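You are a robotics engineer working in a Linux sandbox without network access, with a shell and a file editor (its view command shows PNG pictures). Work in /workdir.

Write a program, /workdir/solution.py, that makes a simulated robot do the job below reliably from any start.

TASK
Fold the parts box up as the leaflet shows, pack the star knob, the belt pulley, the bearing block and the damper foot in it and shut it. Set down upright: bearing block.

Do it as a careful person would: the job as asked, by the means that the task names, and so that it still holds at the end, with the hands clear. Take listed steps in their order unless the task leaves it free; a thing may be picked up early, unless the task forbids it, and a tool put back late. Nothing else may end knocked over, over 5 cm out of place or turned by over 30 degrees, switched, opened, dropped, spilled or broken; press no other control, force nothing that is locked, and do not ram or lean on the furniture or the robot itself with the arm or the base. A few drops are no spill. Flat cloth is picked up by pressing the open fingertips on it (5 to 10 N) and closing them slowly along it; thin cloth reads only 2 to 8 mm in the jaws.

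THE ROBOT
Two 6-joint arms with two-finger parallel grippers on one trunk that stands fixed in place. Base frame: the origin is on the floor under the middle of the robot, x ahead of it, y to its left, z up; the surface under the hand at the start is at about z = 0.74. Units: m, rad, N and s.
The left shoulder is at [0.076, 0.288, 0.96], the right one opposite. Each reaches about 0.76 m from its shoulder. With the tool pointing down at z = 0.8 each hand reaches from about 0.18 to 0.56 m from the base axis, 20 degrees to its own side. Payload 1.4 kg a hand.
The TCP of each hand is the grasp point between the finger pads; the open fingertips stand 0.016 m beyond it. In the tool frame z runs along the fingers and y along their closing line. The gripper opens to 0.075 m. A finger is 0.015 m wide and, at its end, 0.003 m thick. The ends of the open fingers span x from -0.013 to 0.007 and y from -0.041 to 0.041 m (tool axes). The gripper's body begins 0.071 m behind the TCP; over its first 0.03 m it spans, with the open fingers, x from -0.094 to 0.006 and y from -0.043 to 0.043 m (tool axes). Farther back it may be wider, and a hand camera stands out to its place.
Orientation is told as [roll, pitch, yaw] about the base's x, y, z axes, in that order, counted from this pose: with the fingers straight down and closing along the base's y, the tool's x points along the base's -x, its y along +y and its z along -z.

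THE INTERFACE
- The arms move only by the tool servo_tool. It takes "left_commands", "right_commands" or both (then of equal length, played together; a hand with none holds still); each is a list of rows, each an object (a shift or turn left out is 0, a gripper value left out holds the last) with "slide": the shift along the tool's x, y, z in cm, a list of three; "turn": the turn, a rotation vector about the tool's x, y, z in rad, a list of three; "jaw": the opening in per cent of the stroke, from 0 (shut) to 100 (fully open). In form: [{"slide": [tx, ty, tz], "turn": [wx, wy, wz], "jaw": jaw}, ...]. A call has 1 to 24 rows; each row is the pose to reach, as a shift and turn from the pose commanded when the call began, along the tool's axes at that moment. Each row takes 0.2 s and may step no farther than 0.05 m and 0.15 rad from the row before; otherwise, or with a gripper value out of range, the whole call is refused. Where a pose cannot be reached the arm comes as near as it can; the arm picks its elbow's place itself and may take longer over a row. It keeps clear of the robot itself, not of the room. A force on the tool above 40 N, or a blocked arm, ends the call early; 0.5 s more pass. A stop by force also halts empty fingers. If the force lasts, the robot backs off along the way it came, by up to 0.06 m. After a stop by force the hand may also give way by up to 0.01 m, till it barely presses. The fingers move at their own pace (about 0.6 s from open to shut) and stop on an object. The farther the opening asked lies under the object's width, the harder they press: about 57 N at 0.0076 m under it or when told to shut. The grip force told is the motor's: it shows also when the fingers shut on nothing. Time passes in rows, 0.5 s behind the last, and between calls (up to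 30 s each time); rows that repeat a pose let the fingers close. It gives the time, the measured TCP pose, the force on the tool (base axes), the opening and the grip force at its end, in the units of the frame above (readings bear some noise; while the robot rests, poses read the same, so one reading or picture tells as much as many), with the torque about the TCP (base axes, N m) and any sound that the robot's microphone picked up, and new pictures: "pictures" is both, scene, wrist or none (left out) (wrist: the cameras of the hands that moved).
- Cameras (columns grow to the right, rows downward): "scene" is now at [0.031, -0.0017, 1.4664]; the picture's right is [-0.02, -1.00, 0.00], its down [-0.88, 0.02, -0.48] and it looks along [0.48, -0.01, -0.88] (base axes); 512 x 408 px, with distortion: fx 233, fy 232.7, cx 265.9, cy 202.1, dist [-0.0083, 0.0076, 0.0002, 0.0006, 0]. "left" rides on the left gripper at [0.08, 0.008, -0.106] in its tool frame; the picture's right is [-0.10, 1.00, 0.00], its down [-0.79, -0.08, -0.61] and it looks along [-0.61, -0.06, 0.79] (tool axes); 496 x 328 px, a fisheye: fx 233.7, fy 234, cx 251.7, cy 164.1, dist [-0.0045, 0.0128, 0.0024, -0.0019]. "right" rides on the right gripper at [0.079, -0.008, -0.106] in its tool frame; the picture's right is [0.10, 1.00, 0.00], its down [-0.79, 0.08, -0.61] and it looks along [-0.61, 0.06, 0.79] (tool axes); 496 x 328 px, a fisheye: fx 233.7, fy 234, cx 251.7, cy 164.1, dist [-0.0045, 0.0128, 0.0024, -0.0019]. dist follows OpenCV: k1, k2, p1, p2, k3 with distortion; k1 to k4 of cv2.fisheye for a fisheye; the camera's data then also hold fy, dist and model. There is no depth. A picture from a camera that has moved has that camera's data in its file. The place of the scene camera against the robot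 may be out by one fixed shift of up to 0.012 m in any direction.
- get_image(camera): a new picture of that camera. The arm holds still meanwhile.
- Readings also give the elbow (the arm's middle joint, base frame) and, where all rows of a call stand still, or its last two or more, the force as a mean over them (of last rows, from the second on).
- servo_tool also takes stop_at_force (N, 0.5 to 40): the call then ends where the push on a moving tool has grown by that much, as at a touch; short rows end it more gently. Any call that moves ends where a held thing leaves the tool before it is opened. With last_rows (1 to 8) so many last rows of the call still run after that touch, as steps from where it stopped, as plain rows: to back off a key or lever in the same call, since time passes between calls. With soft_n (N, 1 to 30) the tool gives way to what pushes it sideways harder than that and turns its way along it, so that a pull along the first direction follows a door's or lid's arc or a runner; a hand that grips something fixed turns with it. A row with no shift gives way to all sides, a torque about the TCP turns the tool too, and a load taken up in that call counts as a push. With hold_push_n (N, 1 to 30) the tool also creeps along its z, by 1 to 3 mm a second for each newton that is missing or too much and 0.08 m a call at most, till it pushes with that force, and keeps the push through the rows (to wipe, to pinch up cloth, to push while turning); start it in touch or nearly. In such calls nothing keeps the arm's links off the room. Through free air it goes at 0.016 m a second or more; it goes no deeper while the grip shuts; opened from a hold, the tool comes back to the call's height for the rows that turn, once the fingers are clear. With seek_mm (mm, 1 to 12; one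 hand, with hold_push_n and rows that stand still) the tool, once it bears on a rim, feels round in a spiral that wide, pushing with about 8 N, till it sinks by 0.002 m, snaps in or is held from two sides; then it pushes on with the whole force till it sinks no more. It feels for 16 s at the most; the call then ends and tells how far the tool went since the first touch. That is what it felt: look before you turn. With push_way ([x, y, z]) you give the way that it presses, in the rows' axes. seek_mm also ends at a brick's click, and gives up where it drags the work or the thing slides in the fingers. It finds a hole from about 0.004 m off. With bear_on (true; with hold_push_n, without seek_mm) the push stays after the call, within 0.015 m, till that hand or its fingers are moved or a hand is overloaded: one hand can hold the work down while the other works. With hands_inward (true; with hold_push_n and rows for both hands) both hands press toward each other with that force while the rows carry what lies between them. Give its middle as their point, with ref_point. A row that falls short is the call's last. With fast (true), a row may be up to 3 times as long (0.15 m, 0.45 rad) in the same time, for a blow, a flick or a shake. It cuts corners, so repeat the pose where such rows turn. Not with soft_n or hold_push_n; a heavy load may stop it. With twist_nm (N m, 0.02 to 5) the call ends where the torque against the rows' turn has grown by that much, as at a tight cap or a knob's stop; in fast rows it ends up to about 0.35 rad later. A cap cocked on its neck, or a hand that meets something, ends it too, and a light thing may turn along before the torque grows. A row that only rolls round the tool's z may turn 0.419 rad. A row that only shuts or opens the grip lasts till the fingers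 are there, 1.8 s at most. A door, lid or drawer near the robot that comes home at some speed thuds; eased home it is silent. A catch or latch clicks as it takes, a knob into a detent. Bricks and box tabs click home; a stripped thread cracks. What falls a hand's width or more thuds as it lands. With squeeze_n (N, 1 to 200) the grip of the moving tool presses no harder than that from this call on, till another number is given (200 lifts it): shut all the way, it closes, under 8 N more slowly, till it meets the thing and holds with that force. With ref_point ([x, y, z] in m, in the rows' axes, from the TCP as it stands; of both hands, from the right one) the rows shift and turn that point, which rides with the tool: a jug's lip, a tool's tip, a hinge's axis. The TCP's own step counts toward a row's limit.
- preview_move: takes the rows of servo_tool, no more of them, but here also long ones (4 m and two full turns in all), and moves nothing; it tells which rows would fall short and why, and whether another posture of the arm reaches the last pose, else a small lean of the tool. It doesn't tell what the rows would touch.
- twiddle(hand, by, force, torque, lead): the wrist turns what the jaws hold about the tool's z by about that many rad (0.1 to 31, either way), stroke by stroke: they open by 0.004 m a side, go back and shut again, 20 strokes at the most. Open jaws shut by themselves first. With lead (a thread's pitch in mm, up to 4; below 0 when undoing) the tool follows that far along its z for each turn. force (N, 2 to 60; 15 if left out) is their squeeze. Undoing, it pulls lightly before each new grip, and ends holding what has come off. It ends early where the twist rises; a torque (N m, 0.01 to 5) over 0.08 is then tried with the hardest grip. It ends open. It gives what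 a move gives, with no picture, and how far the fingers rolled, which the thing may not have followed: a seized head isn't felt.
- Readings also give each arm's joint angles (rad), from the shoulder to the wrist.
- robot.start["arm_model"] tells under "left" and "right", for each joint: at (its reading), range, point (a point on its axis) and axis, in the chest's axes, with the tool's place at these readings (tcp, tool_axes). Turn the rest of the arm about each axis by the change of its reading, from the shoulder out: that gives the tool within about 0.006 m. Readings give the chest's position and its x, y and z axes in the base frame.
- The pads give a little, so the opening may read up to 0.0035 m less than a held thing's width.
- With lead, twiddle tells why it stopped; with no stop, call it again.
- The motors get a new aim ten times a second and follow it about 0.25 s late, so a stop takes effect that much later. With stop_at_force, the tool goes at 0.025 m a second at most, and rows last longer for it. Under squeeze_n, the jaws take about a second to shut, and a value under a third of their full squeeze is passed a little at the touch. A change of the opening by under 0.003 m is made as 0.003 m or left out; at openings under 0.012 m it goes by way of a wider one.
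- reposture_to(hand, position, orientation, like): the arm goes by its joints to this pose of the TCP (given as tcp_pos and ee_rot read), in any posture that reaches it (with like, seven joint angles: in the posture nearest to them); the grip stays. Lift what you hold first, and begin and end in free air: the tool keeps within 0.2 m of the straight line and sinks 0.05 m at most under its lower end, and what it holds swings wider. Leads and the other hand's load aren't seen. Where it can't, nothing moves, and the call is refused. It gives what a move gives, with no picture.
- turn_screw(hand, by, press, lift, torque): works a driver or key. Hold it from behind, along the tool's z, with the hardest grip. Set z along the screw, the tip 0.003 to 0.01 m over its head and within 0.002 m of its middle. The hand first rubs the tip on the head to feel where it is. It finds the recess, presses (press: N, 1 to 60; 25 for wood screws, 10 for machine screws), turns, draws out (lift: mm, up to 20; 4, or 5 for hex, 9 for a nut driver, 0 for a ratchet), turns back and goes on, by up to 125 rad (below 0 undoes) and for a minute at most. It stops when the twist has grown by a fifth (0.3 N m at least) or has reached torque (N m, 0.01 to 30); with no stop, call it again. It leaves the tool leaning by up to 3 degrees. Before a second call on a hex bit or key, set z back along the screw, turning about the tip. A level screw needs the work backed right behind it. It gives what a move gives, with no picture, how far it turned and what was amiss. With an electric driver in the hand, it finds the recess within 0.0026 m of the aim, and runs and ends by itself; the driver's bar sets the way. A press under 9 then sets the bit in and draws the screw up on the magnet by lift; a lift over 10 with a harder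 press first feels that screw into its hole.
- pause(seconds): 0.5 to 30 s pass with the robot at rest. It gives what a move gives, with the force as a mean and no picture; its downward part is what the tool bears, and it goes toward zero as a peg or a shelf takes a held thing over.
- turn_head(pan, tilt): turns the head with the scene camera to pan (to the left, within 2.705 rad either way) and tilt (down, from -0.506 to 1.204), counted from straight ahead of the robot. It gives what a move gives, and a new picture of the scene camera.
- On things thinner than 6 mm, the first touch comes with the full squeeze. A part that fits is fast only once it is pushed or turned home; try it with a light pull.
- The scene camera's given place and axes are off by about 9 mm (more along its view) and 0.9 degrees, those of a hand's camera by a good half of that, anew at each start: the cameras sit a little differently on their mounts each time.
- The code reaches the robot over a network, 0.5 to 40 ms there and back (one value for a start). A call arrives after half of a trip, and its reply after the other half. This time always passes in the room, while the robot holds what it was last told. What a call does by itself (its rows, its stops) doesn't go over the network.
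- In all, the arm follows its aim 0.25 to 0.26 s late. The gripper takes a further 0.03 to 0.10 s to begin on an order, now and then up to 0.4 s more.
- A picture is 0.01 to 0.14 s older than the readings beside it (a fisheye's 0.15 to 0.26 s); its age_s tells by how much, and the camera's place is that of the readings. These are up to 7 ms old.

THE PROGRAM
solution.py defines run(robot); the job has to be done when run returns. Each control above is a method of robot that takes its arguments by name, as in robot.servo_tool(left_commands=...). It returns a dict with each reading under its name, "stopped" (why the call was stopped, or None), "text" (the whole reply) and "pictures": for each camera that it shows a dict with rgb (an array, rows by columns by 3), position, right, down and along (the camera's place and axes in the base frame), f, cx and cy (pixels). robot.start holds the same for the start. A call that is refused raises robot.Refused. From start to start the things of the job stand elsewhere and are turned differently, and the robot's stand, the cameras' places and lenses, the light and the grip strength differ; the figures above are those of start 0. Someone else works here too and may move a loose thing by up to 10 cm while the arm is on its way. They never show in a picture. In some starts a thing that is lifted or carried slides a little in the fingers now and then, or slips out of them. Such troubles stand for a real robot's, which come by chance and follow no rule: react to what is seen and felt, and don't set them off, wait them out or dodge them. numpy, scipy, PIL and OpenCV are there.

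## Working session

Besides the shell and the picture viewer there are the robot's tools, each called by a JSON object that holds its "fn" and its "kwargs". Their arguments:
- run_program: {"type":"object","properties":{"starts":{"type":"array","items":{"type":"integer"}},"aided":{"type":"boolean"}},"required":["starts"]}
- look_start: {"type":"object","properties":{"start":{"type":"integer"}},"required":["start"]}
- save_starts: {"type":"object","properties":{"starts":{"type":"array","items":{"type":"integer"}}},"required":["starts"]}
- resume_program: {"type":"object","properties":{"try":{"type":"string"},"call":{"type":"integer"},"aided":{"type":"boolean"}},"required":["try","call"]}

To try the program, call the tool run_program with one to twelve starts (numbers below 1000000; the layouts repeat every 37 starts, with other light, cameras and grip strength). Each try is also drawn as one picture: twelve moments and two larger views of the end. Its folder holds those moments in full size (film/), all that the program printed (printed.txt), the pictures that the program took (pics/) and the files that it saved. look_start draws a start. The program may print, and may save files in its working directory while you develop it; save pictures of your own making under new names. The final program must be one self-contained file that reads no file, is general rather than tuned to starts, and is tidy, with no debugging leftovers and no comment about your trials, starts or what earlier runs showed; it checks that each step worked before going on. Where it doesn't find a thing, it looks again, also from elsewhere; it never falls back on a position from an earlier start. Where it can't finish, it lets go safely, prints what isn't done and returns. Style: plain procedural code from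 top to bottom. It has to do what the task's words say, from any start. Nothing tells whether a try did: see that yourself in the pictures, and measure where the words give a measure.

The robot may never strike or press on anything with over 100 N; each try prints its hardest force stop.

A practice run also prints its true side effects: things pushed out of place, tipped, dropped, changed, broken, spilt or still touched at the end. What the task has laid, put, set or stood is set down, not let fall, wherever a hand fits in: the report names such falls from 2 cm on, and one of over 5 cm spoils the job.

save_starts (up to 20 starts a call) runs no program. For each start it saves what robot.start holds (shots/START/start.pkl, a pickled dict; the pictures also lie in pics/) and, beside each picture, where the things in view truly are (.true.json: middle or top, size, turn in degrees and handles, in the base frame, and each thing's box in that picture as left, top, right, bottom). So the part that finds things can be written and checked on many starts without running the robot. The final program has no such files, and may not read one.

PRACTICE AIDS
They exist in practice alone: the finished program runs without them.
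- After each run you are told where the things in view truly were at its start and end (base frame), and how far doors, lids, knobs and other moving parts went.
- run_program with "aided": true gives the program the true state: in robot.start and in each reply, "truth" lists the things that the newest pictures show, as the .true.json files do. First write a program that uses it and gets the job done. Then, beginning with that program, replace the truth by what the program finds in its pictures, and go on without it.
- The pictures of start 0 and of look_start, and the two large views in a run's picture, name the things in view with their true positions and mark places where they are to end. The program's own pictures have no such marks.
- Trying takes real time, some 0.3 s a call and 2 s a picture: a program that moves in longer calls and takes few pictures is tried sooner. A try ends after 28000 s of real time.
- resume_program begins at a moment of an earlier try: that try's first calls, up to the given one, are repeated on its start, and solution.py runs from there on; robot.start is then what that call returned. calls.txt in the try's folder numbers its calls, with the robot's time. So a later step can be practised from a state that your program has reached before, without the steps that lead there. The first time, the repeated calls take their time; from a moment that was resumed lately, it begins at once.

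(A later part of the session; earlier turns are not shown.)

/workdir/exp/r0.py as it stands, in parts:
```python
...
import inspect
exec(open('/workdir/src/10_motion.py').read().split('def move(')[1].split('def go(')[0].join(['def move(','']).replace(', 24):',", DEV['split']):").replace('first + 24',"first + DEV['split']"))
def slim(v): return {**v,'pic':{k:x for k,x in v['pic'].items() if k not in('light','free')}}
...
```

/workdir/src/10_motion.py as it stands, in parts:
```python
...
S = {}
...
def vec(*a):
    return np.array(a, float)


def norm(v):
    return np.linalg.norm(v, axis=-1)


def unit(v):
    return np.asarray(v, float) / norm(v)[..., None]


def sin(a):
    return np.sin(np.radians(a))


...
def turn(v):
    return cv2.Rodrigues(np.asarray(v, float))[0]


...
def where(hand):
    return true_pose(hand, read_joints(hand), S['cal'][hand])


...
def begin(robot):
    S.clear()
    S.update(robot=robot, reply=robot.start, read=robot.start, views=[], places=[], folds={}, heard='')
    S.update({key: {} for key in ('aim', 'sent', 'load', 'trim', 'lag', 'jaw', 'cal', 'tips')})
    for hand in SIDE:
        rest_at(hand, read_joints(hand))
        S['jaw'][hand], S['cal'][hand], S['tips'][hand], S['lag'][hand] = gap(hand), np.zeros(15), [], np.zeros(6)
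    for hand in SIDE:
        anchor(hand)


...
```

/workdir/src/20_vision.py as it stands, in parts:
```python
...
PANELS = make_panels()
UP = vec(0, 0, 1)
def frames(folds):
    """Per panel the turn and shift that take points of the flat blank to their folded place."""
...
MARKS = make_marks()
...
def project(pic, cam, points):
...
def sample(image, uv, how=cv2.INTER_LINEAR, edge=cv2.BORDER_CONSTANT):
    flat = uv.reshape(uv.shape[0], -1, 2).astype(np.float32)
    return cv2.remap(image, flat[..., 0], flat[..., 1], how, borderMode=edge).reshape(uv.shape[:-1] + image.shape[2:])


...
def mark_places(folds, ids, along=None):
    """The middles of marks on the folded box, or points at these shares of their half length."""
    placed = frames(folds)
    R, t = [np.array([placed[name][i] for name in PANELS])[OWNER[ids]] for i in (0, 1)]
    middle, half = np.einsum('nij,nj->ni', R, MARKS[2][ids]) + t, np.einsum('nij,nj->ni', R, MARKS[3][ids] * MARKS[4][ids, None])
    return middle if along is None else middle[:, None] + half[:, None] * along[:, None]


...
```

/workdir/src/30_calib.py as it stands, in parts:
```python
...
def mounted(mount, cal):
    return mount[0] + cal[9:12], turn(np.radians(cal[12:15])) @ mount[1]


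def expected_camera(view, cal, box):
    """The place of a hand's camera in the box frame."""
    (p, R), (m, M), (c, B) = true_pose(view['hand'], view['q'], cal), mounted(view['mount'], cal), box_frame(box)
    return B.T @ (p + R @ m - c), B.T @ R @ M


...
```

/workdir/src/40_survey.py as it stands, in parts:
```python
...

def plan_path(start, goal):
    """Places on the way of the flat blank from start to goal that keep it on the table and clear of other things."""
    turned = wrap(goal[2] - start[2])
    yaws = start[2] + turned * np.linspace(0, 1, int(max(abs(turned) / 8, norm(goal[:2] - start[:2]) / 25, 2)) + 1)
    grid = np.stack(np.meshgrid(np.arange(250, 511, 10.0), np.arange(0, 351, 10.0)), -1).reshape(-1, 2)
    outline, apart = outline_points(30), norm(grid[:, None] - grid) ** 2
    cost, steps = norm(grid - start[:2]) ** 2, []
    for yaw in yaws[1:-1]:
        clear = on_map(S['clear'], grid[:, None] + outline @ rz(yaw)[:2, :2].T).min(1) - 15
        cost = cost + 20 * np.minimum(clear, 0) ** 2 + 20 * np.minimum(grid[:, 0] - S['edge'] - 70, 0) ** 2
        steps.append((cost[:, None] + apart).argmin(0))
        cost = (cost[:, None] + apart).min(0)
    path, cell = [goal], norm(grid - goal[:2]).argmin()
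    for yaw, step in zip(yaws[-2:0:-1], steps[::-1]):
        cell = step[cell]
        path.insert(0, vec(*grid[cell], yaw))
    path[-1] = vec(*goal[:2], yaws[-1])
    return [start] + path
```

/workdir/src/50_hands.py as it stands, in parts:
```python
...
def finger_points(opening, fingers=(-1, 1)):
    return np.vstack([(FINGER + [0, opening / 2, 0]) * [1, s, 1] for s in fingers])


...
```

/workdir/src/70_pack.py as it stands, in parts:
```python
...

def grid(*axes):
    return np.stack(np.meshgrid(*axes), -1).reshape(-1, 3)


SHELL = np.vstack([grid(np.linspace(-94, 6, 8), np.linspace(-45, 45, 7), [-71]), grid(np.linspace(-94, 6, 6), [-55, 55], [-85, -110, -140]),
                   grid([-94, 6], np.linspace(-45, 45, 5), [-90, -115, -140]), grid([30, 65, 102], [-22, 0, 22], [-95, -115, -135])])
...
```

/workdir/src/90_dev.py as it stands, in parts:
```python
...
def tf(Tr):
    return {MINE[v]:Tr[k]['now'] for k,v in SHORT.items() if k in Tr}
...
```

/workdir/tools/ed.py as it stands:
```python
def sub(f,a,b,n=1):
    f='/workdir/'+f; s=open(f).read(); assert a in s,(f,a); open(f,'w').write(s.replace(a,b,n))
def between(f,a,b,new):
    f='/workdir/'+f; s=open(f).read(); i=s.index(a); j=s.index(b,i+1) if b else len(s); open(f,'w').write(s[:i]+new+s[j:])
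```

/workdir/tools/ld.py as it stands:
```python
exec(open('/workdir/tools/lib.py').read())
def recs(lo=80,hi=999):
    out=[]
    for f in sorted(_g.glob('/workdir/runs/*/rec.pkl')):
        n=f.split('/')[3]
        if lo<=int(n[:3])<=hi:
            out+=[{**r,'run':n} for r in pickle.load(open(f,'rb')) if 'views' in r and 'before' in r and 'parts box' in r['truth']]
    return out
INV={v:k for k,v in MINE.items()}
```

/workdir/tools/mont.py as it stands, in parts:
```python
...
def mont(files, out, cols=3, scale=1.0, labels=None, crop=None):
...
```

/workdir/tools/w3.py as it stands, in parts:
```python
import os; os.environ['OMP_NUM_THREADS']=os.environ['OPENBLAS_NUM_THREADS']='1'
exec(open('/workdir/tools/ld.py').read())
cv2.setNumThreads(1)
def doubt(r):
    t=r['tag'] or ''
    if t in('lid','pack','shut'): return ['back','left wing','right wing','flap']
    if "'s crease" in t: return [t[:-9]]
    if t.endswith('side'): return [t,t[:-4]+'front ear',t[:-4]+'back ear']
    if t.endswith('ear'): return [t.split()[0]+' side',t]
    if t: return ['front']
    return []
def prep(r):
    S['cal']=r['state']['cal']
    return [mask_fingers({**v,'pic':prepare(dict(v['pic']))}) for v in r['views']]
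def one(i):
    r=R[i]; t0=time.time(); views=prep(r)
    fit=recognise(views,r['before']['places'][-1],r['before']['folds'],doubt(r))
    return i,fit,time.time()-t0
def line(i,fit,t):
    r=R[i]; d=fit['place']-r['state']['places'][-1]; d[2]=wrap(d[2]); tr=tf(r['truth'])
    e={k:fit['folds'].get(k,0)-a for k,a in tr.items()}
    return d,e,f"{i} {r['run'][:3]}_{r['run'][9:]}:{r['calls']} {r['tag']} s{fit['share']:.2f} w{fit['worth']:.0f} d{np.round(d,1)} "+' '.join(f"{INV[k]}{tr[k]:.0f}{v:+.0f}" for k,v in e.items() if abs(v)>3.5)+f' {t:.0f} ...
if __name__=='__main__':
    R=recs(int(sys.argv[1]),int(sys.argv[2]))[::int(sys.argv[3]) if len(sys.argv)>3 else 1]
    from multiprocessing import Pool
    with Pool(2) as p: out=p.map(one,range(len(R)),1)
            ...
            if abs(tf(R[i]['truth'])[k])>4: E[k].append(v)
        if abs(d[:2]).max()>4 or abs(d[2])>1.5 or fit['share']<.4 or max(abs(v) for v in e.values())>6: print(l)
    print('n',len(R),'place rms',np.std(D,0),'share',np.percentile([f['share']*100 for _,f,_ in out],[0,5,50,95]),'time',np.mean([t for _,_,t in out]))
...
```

```bash
cd /workdir; timeout 575 python tools/w3.py 80 92 | cut -c1-150
```

```text
9 080_12:155 front wall s0.69 w104 d[ 1.2 -0.4  0.3] RFE90-4 WT77+6 IW102-15 1s
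10 080_12:161 tabs s0.70 w100 d[ 1.1 -0.7  0.3] WT90-7 2s
21 080_2:138 front crease s0.42 w68 d[-1.7 -1.9  0.8] FW16+68 1s
22 080_2:150 front wall s-0.28 w-37 d[-12.2   5.6  20.6] LS82+8 LFE84-8 FW50-12 WT25-25 IW60-60 2s
23 080_2:160 front wall s0.59 w73 d[ 0.3 -0.7  0.2] RFE82-7 1s
24 080_2:174 front wall s0.48 w75 d[-0.1 -1.1  0.6] RFE82-4 LFE84-4 FW15+64 WT26-28 IW84-86 2s
25 080_2:188 front wall s0.49 w76 d[-0.9 -1.   0.4] FW13+22 WT21+9 IW74-46 1s
30 080_22:131 right side s0.61 w76 d[ 1.  -0.5  0.3] LS76+7 1s
33 080_22:162 front crease s0.43 w59 d[ 0.7  2.6 -0.1] RBE-10+7 2s
34 080_22:173 front wall s0.03 w4 d[-26.6  -4.8   0.6] RBE-10+7 FW52+37 WT27+52 IW18+81 2s
36 080_22:198 front wall s0.60 w73 d[-1.4 -0.   0.3] WT27+26 IW72-22 2s
37 080_22:212 front wall s0.40 w54 d[ 0.1 -1.4  0.2] LFE84+4 RBE-10+6 FW15+74 WT27+53 IW85+15 2s
45 080_26:130 front crease s0.34 w45 d[-0.5 -0.2  0.3] RBE-9+4 2s
46 080_26:144 front wall s0.51 w64 d[-1.8 -0.1  0.5] WT30+21 IW70-17 2s
47 080_26:154 front wall s0.53 w64 d[-2.6 -0.3  0.4] RBE-9+5 WT30+21 IW70-18 2s
48 080_26:168 front wall s0.43 w58 d[-0.6  0.3  0.3] FW14-13 WT30-30 IW82-82 2s
49 080_26:182 front wall s0.35 w52 d[ 0.4  0.9 -0. ] FW13+74 WT23+57 IW72+28 2s
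54 081_10:140 right side s0.61 w76 d[-0.5  0.8  0.3] RBE-20+8 1s
56 081_10:159 left front ear s0.50 w63 d[-0.2 -1.5  0.3] LFE68+22 1s
60 081_10:211 front wall s-0.33 w-45 d[34.2 33.3 -8.5] RS88-6 RFE85-7 LFE85-12 RBE-12-7 LBE-29-4 FW50-52 WT22-22 IW75-75 2s
61 081_10:221 front wall s0.56 w64 d[-1.9 -0.9  0.2] WT22+27 IW75-25 2s
62 081_10:236 front wall s0.34 w50 d[ 0.2 -2.6  0.6] RS81+4 LFE70+18 FW9+45 WT30-34 IW146-146 2s
63 081_10:242 tabs s0.32 w47 d[-2.2 -2.2  0.7] FW8+89 WT31+6 IW143-107 2s
64 081_10:248 tabs s0.32 w47 d[-0.9 -0.   0. ] RS82-5 FW11+86 WT32+7 IW143-106 2s
65 081_10:254 tabs s0.34 w49 d[-0.  -2.3  0.5] FW7+81 WT32+8 IW142-103 2s
69 081_12:92 left side s0.58 w73 d[ 0.  -0.9  0.5] LBE-27+31 1s
74 081_12:152 front wall s0.65 w90 d[ 1.8 -1.1  0.2] RFE90-11 LFE90-14 WT74+10 IW105-18 2s
75 081_12:158 tabs s0.71 w90 d[ 1.1 -1.7  0.2] WT90-7 2s
95 081_22:142 right side s0.57 w73 d[ 0.8 -0.1  0.2] RBE1-19 1s
96 081_22:151 right side s0.59 w76 d[0.8 0.3 0.2] RBE-28+6 1s
98 081_22:171 left front ear s0.43 w58 d[-0.4 -2.3  0.3] LFE63+24 1s
100 081_22:189 left front ear s0.50 w67 d[ 0.  -1.1  0.2] LFE94-11 1s
101 081_22:202 front crease s0.40 w53 d[ 0.5 -1.2  0.3] LFE75+18 2s
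102 081_22:217 front wall s0.55 w70 d[-1.5 -0.7  0.1] RFE86-5 LFE87-12 WT50+8 IW62-5 2s
103 081_22:232 front wall s0.20 w29 d[4.9 0.7 0.2] RS73+12 RFE83+5 LBE-39-4 FW11+82 WT79-38 IW98-59 2s
104 081_22:238 tabs s0.32 w48 d[ 0.6 -3.3  0.3] LFE82+8 FW10+85 WT80-41 IW101-62 2s
105 081_22:244 tabs s0.27 w39 d[ 0.5 -0.3  0.4] LFE64+20 FW8+89 WT83-45 IW102-65 2s
106 081_22:250 tabs s0.29 w43 d[ 0.1 -4.8  0.7] FW10+87 WT83-58 IW102-78 2s
107 081_22:266 left back ear s0.40 w59 d[-1.9 -0.6 -0. ] IW102+4 1s
108 081_22:282 right back ear s0.43 w66 d[-0.7 -0.2  0.2] FW7+8 IW101+5 1s
109 081_22:326 lid s0.45 w59 d[-1.  -2.   0.2] WT80+7 2s
114 081_26:99 right side s0.45 w58 d[0.3 2.1 0.1] RBE-11+16 1s
115 081_26:108 right side s0.48 w62 d[0.5 2.  0.2] RBE-33+13 1s
117 081_26:128 left front ear s0.39 w52 d[ 1.6 -0.1  0.1]  1s
118 081_26:137 left front ear s0.38 w53 d[1.9 0.1 0.1]  1s
119 081_26:146 left front ear s0.40 w53 d[ 1.1 -0.7  0.2]  1s
120 081_26:159 front crease s0.32 w42 d[-1.1 -0.6  0.3] WT1-4 2s
121 081_26:174 front wall s0.53 w62 d[-1.8 -0.5 -0. ] RFE85-8 LFE85-10 WT31+21 IW69-18 2s
122 081_26:189 front wall s0.24 w35 d[-0.8 -2.1  0.3] LFE78+8 FW10+91 WT43-31 IW136-120 2s
123 081_26:195 tabs s0.30 w43 d[-0.9 -1.1  0.2] RBE-24-8 FW10+36 WT43-43 IW134-133 2s
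124 081_26:201 tabs s0.31 w45 d[-0.8 -3.   0. ] FW11+35 WT44-46 IW133-134 2s
125 081_26:207 tabs s0.24 w34 d[-1.3 -5.3  1. ] RFE82+6 FW9+81 WT44-18 IW132-109 1s
131 081_32:114 right side s0.58 w72 d[0.6 1.9 0. ] RFE-33+17 1s
133 081_32:133 right front ear s0.53 w68 d[ 0.6 -1.   0.3] RS92-8 0s
135 081_32:155 front crease s0.29 w43 d[-0.1  0.1  0.4] FW22+24 1s
136 081_32:170 front wall s0.55 w81 d[ 0.5 -0.7  0. ] RFE90-8 WT76+7 IW103-16 2s
137 081_32:176 tabs s0.58 w81 d[ 0.3 -0.9  0.1] WT91-8 1s
140 081_32:251 lid s-0.34 w-49 d[ -6.7 108.  -73.4] BW34+5 LID21-20 FL0+67 LW61-20 1s
150 082_10:201 front wall s0.62 w93 d[-1.7 -2.5 -0.3] RS89-10 RFE90-7 IW96-11 2s
156 082_10:377 shut s-0.27 w-22 d[ 64.5 -84.1  48.5] LS90-4 BW55+35 LID38+41 FL68+20 LW63+39 RW64-27 1s
162 082_16:110 right side s0.58 w75 d[0.7 0.5 0.1] RBE-28+12 1s
166 082_16:161 front wall s-0.15 w-22 d[24.  35.   0.1] RS90-9 RFE87-5 FW52+43 WT53-40 IW63-46 2s
168 082_16:190 front wall s0.37 w57 d[-1.6 -1.2  0.1] FW10+44 WT83-91 IW102-104 2s
169 082_16:209 front wall s0.37 w50 d[-2.4 -3.4  0.2] LS78+5 LFE82+9 FW11+20 WT83-27 IW98-36 2s
178 082_2:181 front wall s-0.05 w-7 d[-2.7 36.6  0.2] RS86-4 WT39+29 2s
179 082_2:191 front wall s0.61 w78 d[-2.2 -1.2  0.5] WT39+22 IW70-14 2s
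180 082_2:210 front wall s0.32 w49 d[-0.7 -1.7  0.4] RS66+22 RFE84+5 RBE-13+4 FW12+87 WT55-22 IW116-82 2s
181 082_2:229 front wall s0.50 w76 d[-1.4 -0.3  0.4] FW13+28 WT32-5 IW66-42 2s
191 082_22:202 front wall s0.52 w77 d[-1.7 -3.5  0. ] RS89-10 RFE90-6 LFE90-5 WT80+4 IW99-13 2s
197 082_22:381 shut s-0.37 w-23 d[ 21.7 -76.8  52.1] LID38+26 FL64+23 LW63+27 RW65+59 2s
202 082_26:99 right side s0.49 w63 d[0.3 0.1 0. ] RBE-11+16 1s
203 082_26:108 right front ear s0.43 w57 d[ 0.7 -0.2 -0. ] RBE-10+9 1s
204 082_26:117 left front ear s0.40 w54 d[ 1.2 -2.3  0.6] LS80+5 RBE-10+8 1s
205 082_26:130 front crease s0.40 w55 d[ 0.1 -1.2  0.1] RBE-10+5 WT1-4 2s
206 082_26:149 front wall s0.24 w35 d[-1.1 -4.6  0.2] RS69+16 RFE72+17 FW50+43 WT11+21 1s
208 082_26:178 front wall s0.12 w15 d[-44.7  -4.2   0.1] RFE56+13 LFE84-7 LBE-9+8 FW16+59 WT16+17 IW44-10 2s
209 082_26:188 front wall s0.38 w50 d[ 0.1 -1.4  0.5] FW16+9 WT16-13 IW44-43 1s
210 082_26:207 front wall s0.34 w43 d[ 0.1 -0.8 -0.2] RFE74-18 FW13+7 WT15-15 IW44-43 2s
217 082_32:117 left front ear s0.39 w53 d[ 1.4 -0.8  0.5] RFE84+4 1s
218 082_32:130 front crease s0.35 w48 d[-0.9  0.1  0.5] RFE83+4 1s
219 082_32:149 front wall s-0.18 w-28 d[-3.5 34.9  0.8] RS85-7 LFE84-5 FW50-7 WT6+19 IW79-54 2s
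220 082_32:159 front wall s0.48 w68 d[-0.  -1.4  0.4] FW50+33 WT6+82 IW79+10 1s
221 082_32:178 front wall s0.47 w64 d[-0.5  0.4 -0.1] RBE-11+4 FW14-7 WT12-11 IW92-92 2s
222 082_32:197 front wall s0.35 w50 d[-1.  -1.4  0.1] FW13+25 IW81-75 1s
223 083_26:174 front crease s-0.21 w-33 d[21.7 21.  -6.4] RS85-6 LS86+5 RFE86-6 LBE-13+8 FW52+37 WT36-34 IW70-67 2s
224 084_26:142 left front ear s0.40 w52 d[-1.   0.8 -0.3] LFE84-10 1s
225 084_26:178 left front ear s-0.20 w-30 d[ 5.8 28.7 -1.4] LS86+27 RFE86+4 LFE84+7 LBE-13+4 FW52+47 WT54+26 IW39+61 1s
227 085_26:174 left front ear s0.60 w83 d[-0.3 -0.6 -0.2] WT90-12 IW89+9 1s
228 087_22:393 shut s0.17 w18 d[13.3  0.1  0. ] RBE90-4 LID86+5 FL35+38 RW88+5 2s
229 089_22:393 shut s0.22 w21 d[-16.5  -2.9  -0.3] RBE90-4 FW90-4 LID85+14 FL35+25 RW88+6 1s
230 090_22:393 shut s0.40 w43 d[ 0.7 -1.2  0.2] LID80-10 FL87+33 2s
231 091_22:396 shut s0.47 w49 d[ 2.5  0.5 -0.1] LS90+4 LID96-8 FL84-6 LW88+12 RW88+13 1s
232 092_10:392 shut s0.36 w33 d[2.3 1.1 0.3] LID92-8 FL88+12 LW88+13 RW88+12 1s
n 233 place rms [ 6.7 11.6  6.9] share [-37.3  14.8  52.5  66. ] time 0.9133616148658065
RS:-0.7/3.3 LS:-0.6/2.9 LFE:-0.4/5.3 LBE:-0.2/2.1 RFE:-0.5/4.7 RBE:0.0/5.2 FW:2.0/73.8 WT:-1.4/42.0 IW:-2.8/100.6 RW:1.0/24.4 LW:0.6/24.6 BW:3.9/22.9 
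```

```bash
cd /workdir && cat > src/54_see.py <<'EOF'


# ---------------------------------------------------------------- seeing the folded box
# The brightness across each mark is foretold by casting rays at the panels, and compared with the picture's.

def make_slabs():
    """The panels as convex bodies: their names, and per face its normal, its offset and whether it is a cut edge."""
    slabs = []
    for name, (_, _, _, outline) in PANELS.items():
        hinges = [(vec(*p[1]), vec(*p[2])) for child, p in PANELS.items() if p[0] and name in (child, p[0])]
        for part in ([0, 1, 10, 11], [2, 3, 4, 5], [6, 7, 8, 9]) if name == 'inner' else [slice(None)]:
            corners, faces = np.array(outline, float)[part], [(0, 0, 1, 3, 0), (0, 0, -1, 0, 0)]
            for a, b in zip(corners, np.roll(corners, -1, 0)):
                n = unit(b - a)[::-1] * [1, -1]
                faces.append((*n, 0, n @ a, not any(abs((a - h) @ w) + abs((b - h) @ w) < 0.1 for h, w in hinges)))
            slabs.append((name, (faces + faces[:2])[:8]))
    return [name for name, _ in slabs], np.array([faces for _, faces in slabs], np.float32)


SLABS = make_slabs()
ACROSS = np.arange(-16, 17) / 2
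WINDOW = np.exp(-ACROSS ** 2 / 18) / np.exp(-ACROSS ** 2 / 18).sum()
NEARBY = grid(np.arange(-14, 15, 2), np.arange(-14, 15, 2), np.arange(-4, 5) * 1.25)
FAR_ROUND = grid(np.arange(-90, 91, 30), np.arange(-90, 91, 30), np.arange(-30, 31, 10))


def shade(rays, eye, placed):
    """Depth and log brightness along rays: faces are darker the more they turn from the ceiling, and near other faces."""
    names, faces = SLABS
    normals = (faces[..., :3] @ np.array([placed[name][0].T for name in names])).astype(np.float32)
    ahead = (faces[..., 3:4] + normals @ np.array([placed[name][1] - eye for name in names])[..., None]).astype(np.float32)
    rays, each = rays.astype(np.float32), np.arange(len(rays))
    rate = normals @ rays.T + np.float32(1e-9)
    far = ahead / rate
    enter = far * (rate < 0)
    depth = enter.max(1)
    depth[depth > np.where(rate < 0, np.inf, far).min(1)] = np.inf
    slab = depth.argmin(0)
    face, card = enter[slab, :, each].argmax(1), depth[slab, each] < np.inf
    facing = np.where(card[:, None], normals[slab, face], UP)
    depth = np.where(card, depth[slab, each], eye[2] / np.maximum(-rays[:, 2], 0.05))
    probe = (rays * depth[:, None] + facing * 42).astype(np.float32)
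    near = np.clip(1 - np.minimum((normals @ probe.T - ahead).max(1).min(0), probe[:, 2] + eye[2]) / 42, 0, 1)
    lit = np.where(card, 0.62 * facing[:, 2] - 0.42, 0.06)
    return depth, lit - 0.42 * near ** 2.3 * np.maximum(lit + 0.9, 0.2) - 0.6 * card * faces[slab, face, 4]


def compare(pic, cam, folds, reach, panels=PANELS):
    """For the visible marks: numbers, picture points, normals, weights, and how well they fit at each half pixel of shift."""
    placed, ids = frames(folds), np.nonzero(np.isin(MARKS[0], list(panels)))[0]
    ends = mark_places(folds, ids, vec(-0.9, 0, 0.9))
    uv = project(pic, cam, ends)
    keep = (sample(pic['free'], uv, cv2.INTER_NEAREST).min(1) > 0) & (norm(uv[:, 2] - uv[:, 0]) > 3)
    ids, ends, centre, along = ids[keep], ends[keep], uv[keep, 1], (uv[keep, 2] - uv[keep, 0]) / 2
    if not len(ids):
        return ids, centre, centre, np.zeros(0), np.zeros((0, 4 * reach + 1))
    sight = ends[:, 1] - cam[0]
    across = unit(np.cross(sight, ends[:, 2] - ends[:, 0])) * norm(sight)[:, None] / pic['f']
    rays = unit(sight[:, None] + across[:, None] * ACROSS[:, None])
    depth, model = [a.reshape(len(ids), -1) for a in shade(rays.reshape(-1, 3), cam[0], placed)]
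    inside = [placed[name][0][:, 2] @ way < 0 for name, way in zip(MARKS[0][ids], sight)]
    groove = np.select([MARKS[1][ids] == 'slot', MARKS[1][ids] != 'edge'], [0.4, 0.1]) * inside
    model = gaussian_filter1d(model - groove[:, None] * np.exp(-(ACROSS / 1.8) ** 2), 2, axis=1, order=1, mode='nearest') * 2
    step, shifts = project(pic, cam, ends[:, 1] + across) - centre, np.arange(-16 - 2 * reach, 17 + 2 * reach) / 2
    points = centre[:, None, None] + step[:, None, None] * shifts[:, None, None] + along[:, None, None] * np.linspace(-1, 1, 9)[:, None]
    seen = gaussian_filter1d(sample(pic['light'], points).mean(2), 1.2, axis=1, order=1, mode='nearest') * 2
    seen, free = [sliding_window_view(a, len(ACROSS), 1) for a in (seen, sample(pic['free'], points, cv2.INTER_NEAREST).min(2))]
    foretold, found, clear = (model ** 2 @ WINDOW)[:, None] + 1e-6, seen ** 2 @ WINDOW + 1e-5, free @ WINDOW > 0.93
    alike = (seen * model[:, None]) @ WINDOW / np.sqrt(np.sqrt(foretold * found) * (foretold + found) / 2)
    keep = (depth[:, 12:21].max(1) > norm(sight) - 7) & clear.any(1)
    weight = foretold[:, 0] / (foretold[:, 0] + 0.012 ** 2) / np.maximum(np.exp(-norm(centre[:, None] - centre) ** 2 / 50) @ keep, 1)
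    normal = unit(along[:, ::-1] * [-1, 1])
    return [a[keep] for a in (ids, centre, normal / (normal * step).sum(1)[:, None], weight, (alike - 0.4) * weight[:, None] * clear)]


def camera_at(view, place, error=np.zeros(6)):
    """A hand's camera in the frame of the box at this place."""
    position, R = expected_camera(view, S['cal'][view['hand']], place)
    return position + error[:3], turn(np.radians(error[3:])) @ R


def shifts_of(view, marks, folds, place, error, loose=()):
    """By how many pixels the marks shift across per unit of the box's place, of the camera's error and of the loose folds."""
    ids, uv, normal = marks[:3]
    points, cam = mark_places(folds, ids), camera_at(view, place, error)
    moved = [(camera_at(view, place + step[:3], error + step[3:]), points) for step in np.eye(9) * 0.1]
    moved += [(cam, mark_places({**folds, name: folds.get(name, 0) + 0.1}, ids)) for name in loose]
    return np.stack([((project(view['pic'], *m) - uv) * normal).sum(1) * 10 for m in moved], 1)


def vote_place(views, folds, place, panels):
    """The place near this one that the marks speak for most, after their worth."""
    votes = -0.002 * norm(NEARBY * [1, 1, 2]) ** 2
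    for view in views:
        marks = compare(view['pic'], camera_at(view, place), folds, 16, panels)
        columns = np.clip(32.5 + 2 * shifts_of(view, marks, folds, place, np.zeros(6))[:, :3] @ NEARBY.T, 0, 64).astype(int)
        votes = votes + np.take_along_axis(maximum_filter1d(marks[4], 5, axis=1), columns, 1).sum(0)
    return votes.max(), place + NEARBY[votes.argmax()]


def refine(views, fit, loose, reaches, panels=PANELS):
    """Fit the box's place, the loose folds and a small error of each camera to the marks."""
    x, first = np.r_[fit['place'], [fit['folds'].get(name, 0) for name in loose], np.ravel(fit['errors'])], 3 + len(loose)
    usual, spread = np.r_[x[:first], np.zeros(6 * len(views))], np.r_[20, 20, 8, [5] * len(loose), [1, 1, 1, 0.22, 0.22, 0.22] * len(views)]
    for reach in (*reaches, 1):
        place, folds, errors = x[:3], {**fit['folds'], **dict(zip(loose, x[3:]))}, x[first:].reshape(-1, 6)
        found = [compare(view['pic'], camera_at(view, place, error), folds, reach, panels) for view, error in zip(views, errors)]
        weight, table = [np.concatenate([marks[i] for marks in found]) for i in (3, 4)]
        if reach == 1:
            break
        J = np.vstack([shifts_of(view, marks, folds, place, errors[i], loose) @ np.eye(len(x))[np.r_[0:3, first + 6 * i:first + 6 * i + 6, 3:first]]
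                       for i, (view, marks) in enumerate(zip(views, found))])
        j = np.clip((table * np.exp(-np.linspace(-0.7, 0.7, 4 * reach + 1) ** 2)).argmax(1), 1, 4 * reach - 1)
        a, b, c = [table[np.arange(len(j)), j + k] for k in (-1, 0, 1)]
        shift = (j - 2 * reach + np.clip((a - c) / np.minimum(2 * (a - 2 * b + c), -1e-6), -1, 1)) / 2
        sure, step = np.clip(b / 0.4, 0, 1) * np.clip((2 * b - a - c) / 0.015, 0, 1), 0 * x
        for _ in range(5):
            w = sure / (max(0.7, reach / 3.5) ** 2 + (shift - J @ step) ** 2 / 2)
            step = np.linalg.solve(J.T @ (J * w[:, None]) + np.diag(spread ** -2), J.T @ (w * shift) + (usual - x) / spread ** 2)
        x = x + step
    worth = table.max(1).sum()
    return {'place': place, 'folds': folds, 'errors': errors, 'worth': worth, 'share': worth / (0.6 * weight.sum() + 3)}


def carried_by(name):
    return [name] + [n for child, p in PANELS.items() if p[0] == name for n in carried_by(child)]


def settings(name):
    """The ways in which a fold, and those that go with it, may stand."""
    if name == 'rim':
        return [{'front': a, 'rim': b * k, 'inner': b * (1 - k)} for a in range(0, 96, 5) for b in range(0, 181, 15) for k in (0.25, 0.5)]
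    if name == 'back':
        return [{'back': a, 'lid': b} for a in (0, 10, 20, 30, 42, 54, 66, 78, 90) for b in range(0, 94 if a > 70 else 45, 3)]
    return [{name: a} for a in range(-60 if 'ear' in name else 0, 125 if 'ear' in name else 101, 3)]


def scan(views, fit, name):
    """Try all settings of a fold: first by the marks of its own panels, then the best ones by all marks."""
    cams, choices = [camera_at(view, fit['place'], error) for view, error in zip(views, fit['errors'])], settings(name)
    present = {key: fit['folds'].get(key, 0) for key in choices[0]}

    def worth(choice, panels):
        change = min(max(abs(choice[key] - present[key]) for key in present) / 15, 1)
        return sum(compare(view['pic'], cam, {**fit['folds'], **choice}, 2, panels)[4].max(1).sum() for view, cam in zip(views, cams)) - change

    best = []
    for choice in sorted(choices, key=lambda choice: -worth(choice, carried_by(next(iter(present))))):
        if len(best) < 8 and all(max(abs(choice[key] - other[key]) for key in present) > 5 for other in best):
            best.append(choice)
    return {**fit, 'folds': {**fit['folds'], **max([present] + best, key=lambda choice: worth(choice, PANELS))}}


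def recognise(views, doubtful, shifts):
    """Find the box in the views, near its last place or its shifts, and measure the folds; the doubtful ones may stand anyhow."""
    folds, fits = S['folds'], []
    known = set(PANELS) - {n for name in doubtful for key in settings(name)[0] for n in carried_by(key)} if len(shifts) > 1 else PANELS
    for _, place in sorted((vote_place(views, folds, S['places'][-1] + shift, known) for shift in shifts), key=lambda vote: -vote[0])[:3]:
        fit = refine(views, {'place': place, 'folds': folds, 'errors': np.zeros((len(views), 6))}, (), (4,), known)
        for name in doubtful:
            fit = scan(views, fit, name)
        raised = {n for name in PANELS if name in doubtful or abs(fit['folds'].get(name, 0)) > 4 for n in carried_by(name)}
        fits.append(refine(views, fit, sorted(raised - S['fast']), (5, 3, 2, 2)))
    return max(fits, key=lambda fit: fit['worth'])


def mask_fingers(view):
    for finger in (-1, 1):
        uv = project(view['pic'], mounted(view['mount'], S['cal'][view['hand']]), finger_points(view['gap'], [finger]))
        hull = cv2.convexHull(np.round(uv).astype(np.int32))
        cv2.fillConvexPoly(view['pic']['free'], hull, 0)
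        cv2.polylines(view['pic']['free'], [hull], True, 0, 3)
    return view
EOF
cat > /tmp/e.py <<'EOF'
exec(open('/workdir/tools/ed.py').read())
between('src/70_pack.py','def grid(','SHELL =','')
sub('src/10_motion.py','def sin(a):','''def grid(*axes):
    return np.stack(np.meshgrid(*axes), -1).reshape(-1, len(axes))


def sin(a):''')
f='src/40_survey.py'
s=open('/workdir/'+f).read()
s=s.replace("grid = np.stack(np.meshgrid(np.arange(250, 511, 10.0), np.arange(0, 351, 10.0)), -1).reshape(-1, 2)","cells = GRID(np.arange(250, 511, 10.0), np.arange(0, 351, 10.0))")
i=s.index('def plan_path'); s=s[:i]+s[i:].replace('grid','cells').replace('GRID','grid'); open('/workdir/'+f,'w').write(s)
sub('src/10_motion.py',"folds={}, heard='')","folds={}, fast=set(), heard='')")
f='tools/w3.py'
between(f,"def doubt","def prep",'''def doubt(r):
    t=r['tag'] or ''
    if t in('lid','pack','shut'): return ['back','left wing','right wing','flap']
    if "'s crease" in t: return [t[:-9]]
    if t.endswith('side'): return [t,t[:-4]+'front ear']
    if t=='front crease' and tf(r['truth']).get('inner',0)<10: return ['right side','left side','front']
    if t.endswith('ear') and (tf(r['truth']).get('inner',0)<10 or 'back' in t): return [t.split()[0]+' side',t]
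    if t: return ['rim']*(not S['fast'])
    return []
''')
between(f,"def one","def line",'''def one(i):
    r=R[i]; t0=time.time(); views=prep(r); tr=tf(r['truth'])
    S.update(places=r['before']['places'],folds=dict(r['before']['folds']),fast=set())
    if tr.get('front',0)>85 and tr.get('rim',0)>86:
        F={'front':89.5,'rim':90,'inner':90,'left front ear':90,'right front ear':90}; S['folds'].update(F); S['fast']=set(F)
    fit=recognise(views,doubt(r),[0])
    if fit['share']<0.3: fit=max(fit,recognise(views,doubt(r),FAR_ROUND),key=lambda f:f['worth'])
    return i,fit,time.time()-t0
''')
sub(f,"max(abs(v) for v in e.values())>6","max(abs(v) for k,v in e.items() if 'back ear' not in k or 'back' in (R[i]['tag'] or ''))>6")
sub(f,"fit['share']<.4","fit['share']<.33")
sub(f,"    from multi","    R=[r for r in R if not(r['before']['folds'].get('inner',0)>30 and r['before'].get('shown',{}).get('inner',0)>15 and tf(r['truth']).get('front',0)<30)]\n    from multi")
EOF
python /tmp/e.py; (timeout 1500 python tools/w3.py 80 102 > v/w3.txt 2>&1 &) ; sleep 570; cut -c1-150 v/w3.txt
```

```text
9 080_12:155 front wall s0.69 w53 d[ 1.  -0.1  0.3] RFE90-5 WT77+6 IW102-17 3s
28 080_22:131 right side s0.62 w48 d[ 1.  -1.1  0.5] LS76+8 1s
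32 080_22:173 front wall s0.47 w31 d[-0.4 -1.6  0.5] WT27+16 IW18+108 19s
33 080_22:183 front wall s0.50 w39 d[-1.2  0.3  0.2] WT27+20 IW18+117 3s
34 080_22:198 front wall s0.61 w46 d[-1.   0.1  0.3] WT27+24 IW72-20 3s
43 080_26:144 front wall s0.50 w37 d[-1.6 -0.   0.5] WT30+21 IW70-17 4s
44 080_26:154 front wall s0.52 w38 d[-1.6 -0.3  0.5] WT30+26 IW70-15 3s
51 081_10:159 left front ear s0.52 w40 d[-0.2 -1.6  0.4] LFE68+18 1s
55 081_10:211 front wall s0.39 w29 d[1.9 1.2 0.8] RS88-5 LS88-4 RFE85-7 LFE85-15 RBE-12-7 FW50-9 WT22+39 IW75-15 19s
65 081_12:152 front wall s0.68 w52 d[ 1.  -1.3  0.2] RFE90-10 LFE90-12 WT74+9 IW105-20 3s
86 081_22:142 right side s0.57 w47 d[0.7 0.1 0.2] RFE0-15 RBE1-20 1s
89 081_22:171 left front ear s0.47 w37 d[-0.1 -2.3  0.4] LFE63+23 1s
92 081_22:202 front crease s0.42 w34 d[ 0.6 -1.6  0.4] LFE75+20 1s
93 081_22:217 front wall s0.57 w43 d[-1.2 -0.7  0.1] RFE86-5 LFE87-12 WT50+9 IW62-5 3s
105 081_26:174 front wall s0.52 w37 d[-1.3 -0.7  0. ] RFE85-8 LFE85-10 WT31+22 IW69-17 3s
116 081_32:170 front wall s0.59 w48 d[ 0.1 -0.7  0.1] RFE90-8 WT76+7 IW103-19 3s
129 082_10:201 front wall s0.61 w48 d[-1.8 -2.4 -0.4] RS89-11 RFE90-7 LFE90-5 IW96-12 3s
134 082_10:350 shut s0.47 w31 d[ 1.3 -1.3  0.4] BW39-8 2s
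144 082_16:161 front wall s0.59 w53 d[-2. -1.  0.] FW52+6 WT53-25 IW63+24 19s
145 082_16:171 front wall s0.66 w53 d[-1.6  0.2  0. ] WT53+7 IW63-7 3s
154 082_2:181 front wall s0.58 w48 d[-3.5 -1.   0.2] FW52+5 WT39-13 IW70+15 16s
165 082_22:202 front wall s0.63 w49 d[-1.4 -2.2  0. ] LFE90-7 IW99-16 3s
171 082_22:381 shut s-0.21 w-3 d[ -63.1 -161.1   61.2] LID38+51 FL64+26 LW63+27 RW65+25 12s
180 082_26:149 front wall s0.32 w27 d[-1.6 -4.5  0.2] RS69+15 LS72+6 RFE72+14 FW50-43 WT11+14 IW32+46 18s
181 082_26:159 front wall s0.44 w35 d[ 0.9  2.4 -0.3] RS71-4 FW49-43 WT11+13 IW32+46 3s
190 082_32:149 front wall s0.62 w54 d[-2.  -0.   0.3] FW50-4 WT6+37 IW79-33 19s
192 083_26:174 front crease s0.38 w29 d[ 2.9 -3.5  2. ] RS85-5 LBE-13-4 FW52-5 WT36+21 IW70-11 19s
193 084_26:142 left front ear s0.43 w33 d[-0.8 -0.9 -0.1] LFE84-10 1s
194 084_26:178 left front ear s0.30 w22 d[ 6.4  1.4 -0.5] LBE-13-8 FW52-5 WT54-29 IW39+39 3s
197 087_22:393 shut s0.41 w20 d[ 0.   0.6 -0.1] LID86-5 FL35+6 2s
198 089_22:393 shut s0.14 w9 d[-15.6  -3.   -0.3] RBE90-4 FW90-4 LID85+13 FL35+51 RW88+6 13s
199 090_22:393 shut s0.37 w21 d[ 0.6 -1.2  0.2] LID80-9 2s
200 091_22:396 shut s0.49 w25 d[ 2.8  0.2 -0.1] LID96-7 FL84+10 2s
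268 097_59:369 shut s0.38 w17 d[2.5 1.  0.1] LID93-8 2s
279 098_69:389 shut s0.47 w22 d[1.6 1.2 0.5] LID92-11 2s
290 099_63:349 shut s0.40 w21 d[ 2.1 -0.2  0.1] RW88+9 2s
301 100_39:368 shut s0.48 w24 d[ 1.2  0.9 -0.3] LID92-13 2s
312 101_47:434 shut s0.44 w22 d[ 2.5 -0.7 -0.5] LS90+4 LID92-12 2s
n 321 place rms [3.8 9.  3.4] share [-20.7  41.8  59.6  69.1] time 1.5795672444911018
RS:-0.8/2.2 LS:-0.5/2.5 LFE:-0.2/2.0 LBE:-0.0/2.3 RFE:-0.1/1.8 RBE:0.0/4.0 FW:0.2/3.1 WT:-0.2/20.0 IW:1.0/19.6 RW:0.4/3.8 LW:-0.0/2.5 BW:-0.7/3.3 LID:
```

```bash
cd /workdir && cat > tools/w4.py <<'EOF'
exec(open('/workdir/tools/w3.py').read().split("if __name__")[0])
def overlay(v,cam,folds,k=3):
    pic=v['pic']; ids,uv,nm,w,tab=compare(pic,cam,folds,2)
    im=cv2.resize(pic['rgb'][...,::-1],None,fx=k,fy=k,interpolation=cv2.INTER_CUBIC)
    for p,t in zip(uv,tab): x=t.max(); cv2.circle(im,tuple(((p+.5)*k).astype(int)),1+int(abs(x)*6),(0,255,0) if x>0.02 else (0,0,255) if x<-0.02 else (255,0,0),-1)
    c=(np.median(uv,0)*k).astype(int); x0=np.clip(c[0]-280,0,496*k-560); y0=np.clip(c[1]-250,0,328*k-460)
    return im[y0:y0+460,x0:x0+560],tab.max(1).sum()
if __name__=='__main__':
    ims=[];L=[]
    for a in sys.argv[1:]:
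        run,calls=a.split(':'); n=int(run[:3]); R=[r for r in recs(n,n) if r['run'].endswith('start'+run[4:]) and r['calls']==int(calls)]
        _,fit,t=one(0); r=R[0]; views=prep(r); print(line(0,fit,t)[2])
        tr=refine(views,{'place':fit['place'],'folds':r['state']['folds'],'errors':0*fit['errors']},(),(4,2,2))
        for f,n in((fit,'fit'),(tr,'true')):
            for v,e in list(zip(views,f['errors']))[:2]:
                im,w=overlay(v,camera_at(v,f['place'],e),f['folds']); ims.append(im); L.append(f'{a} {n} {w:.1f}')
    mont(ims,'/workdir/v/a.png',4,0.85,L)
EOF
python tools/w4.py 081_22:171 100_39:368
```

```text
0 081_22:171 left front ear s0.47 w37 d[-0.1 -2.3  0.4] LFE63+23 1s
0 100_39:368 shut s0.48 w24 d[ 1.2  0.9 -0.3] LID92-13 2s
```

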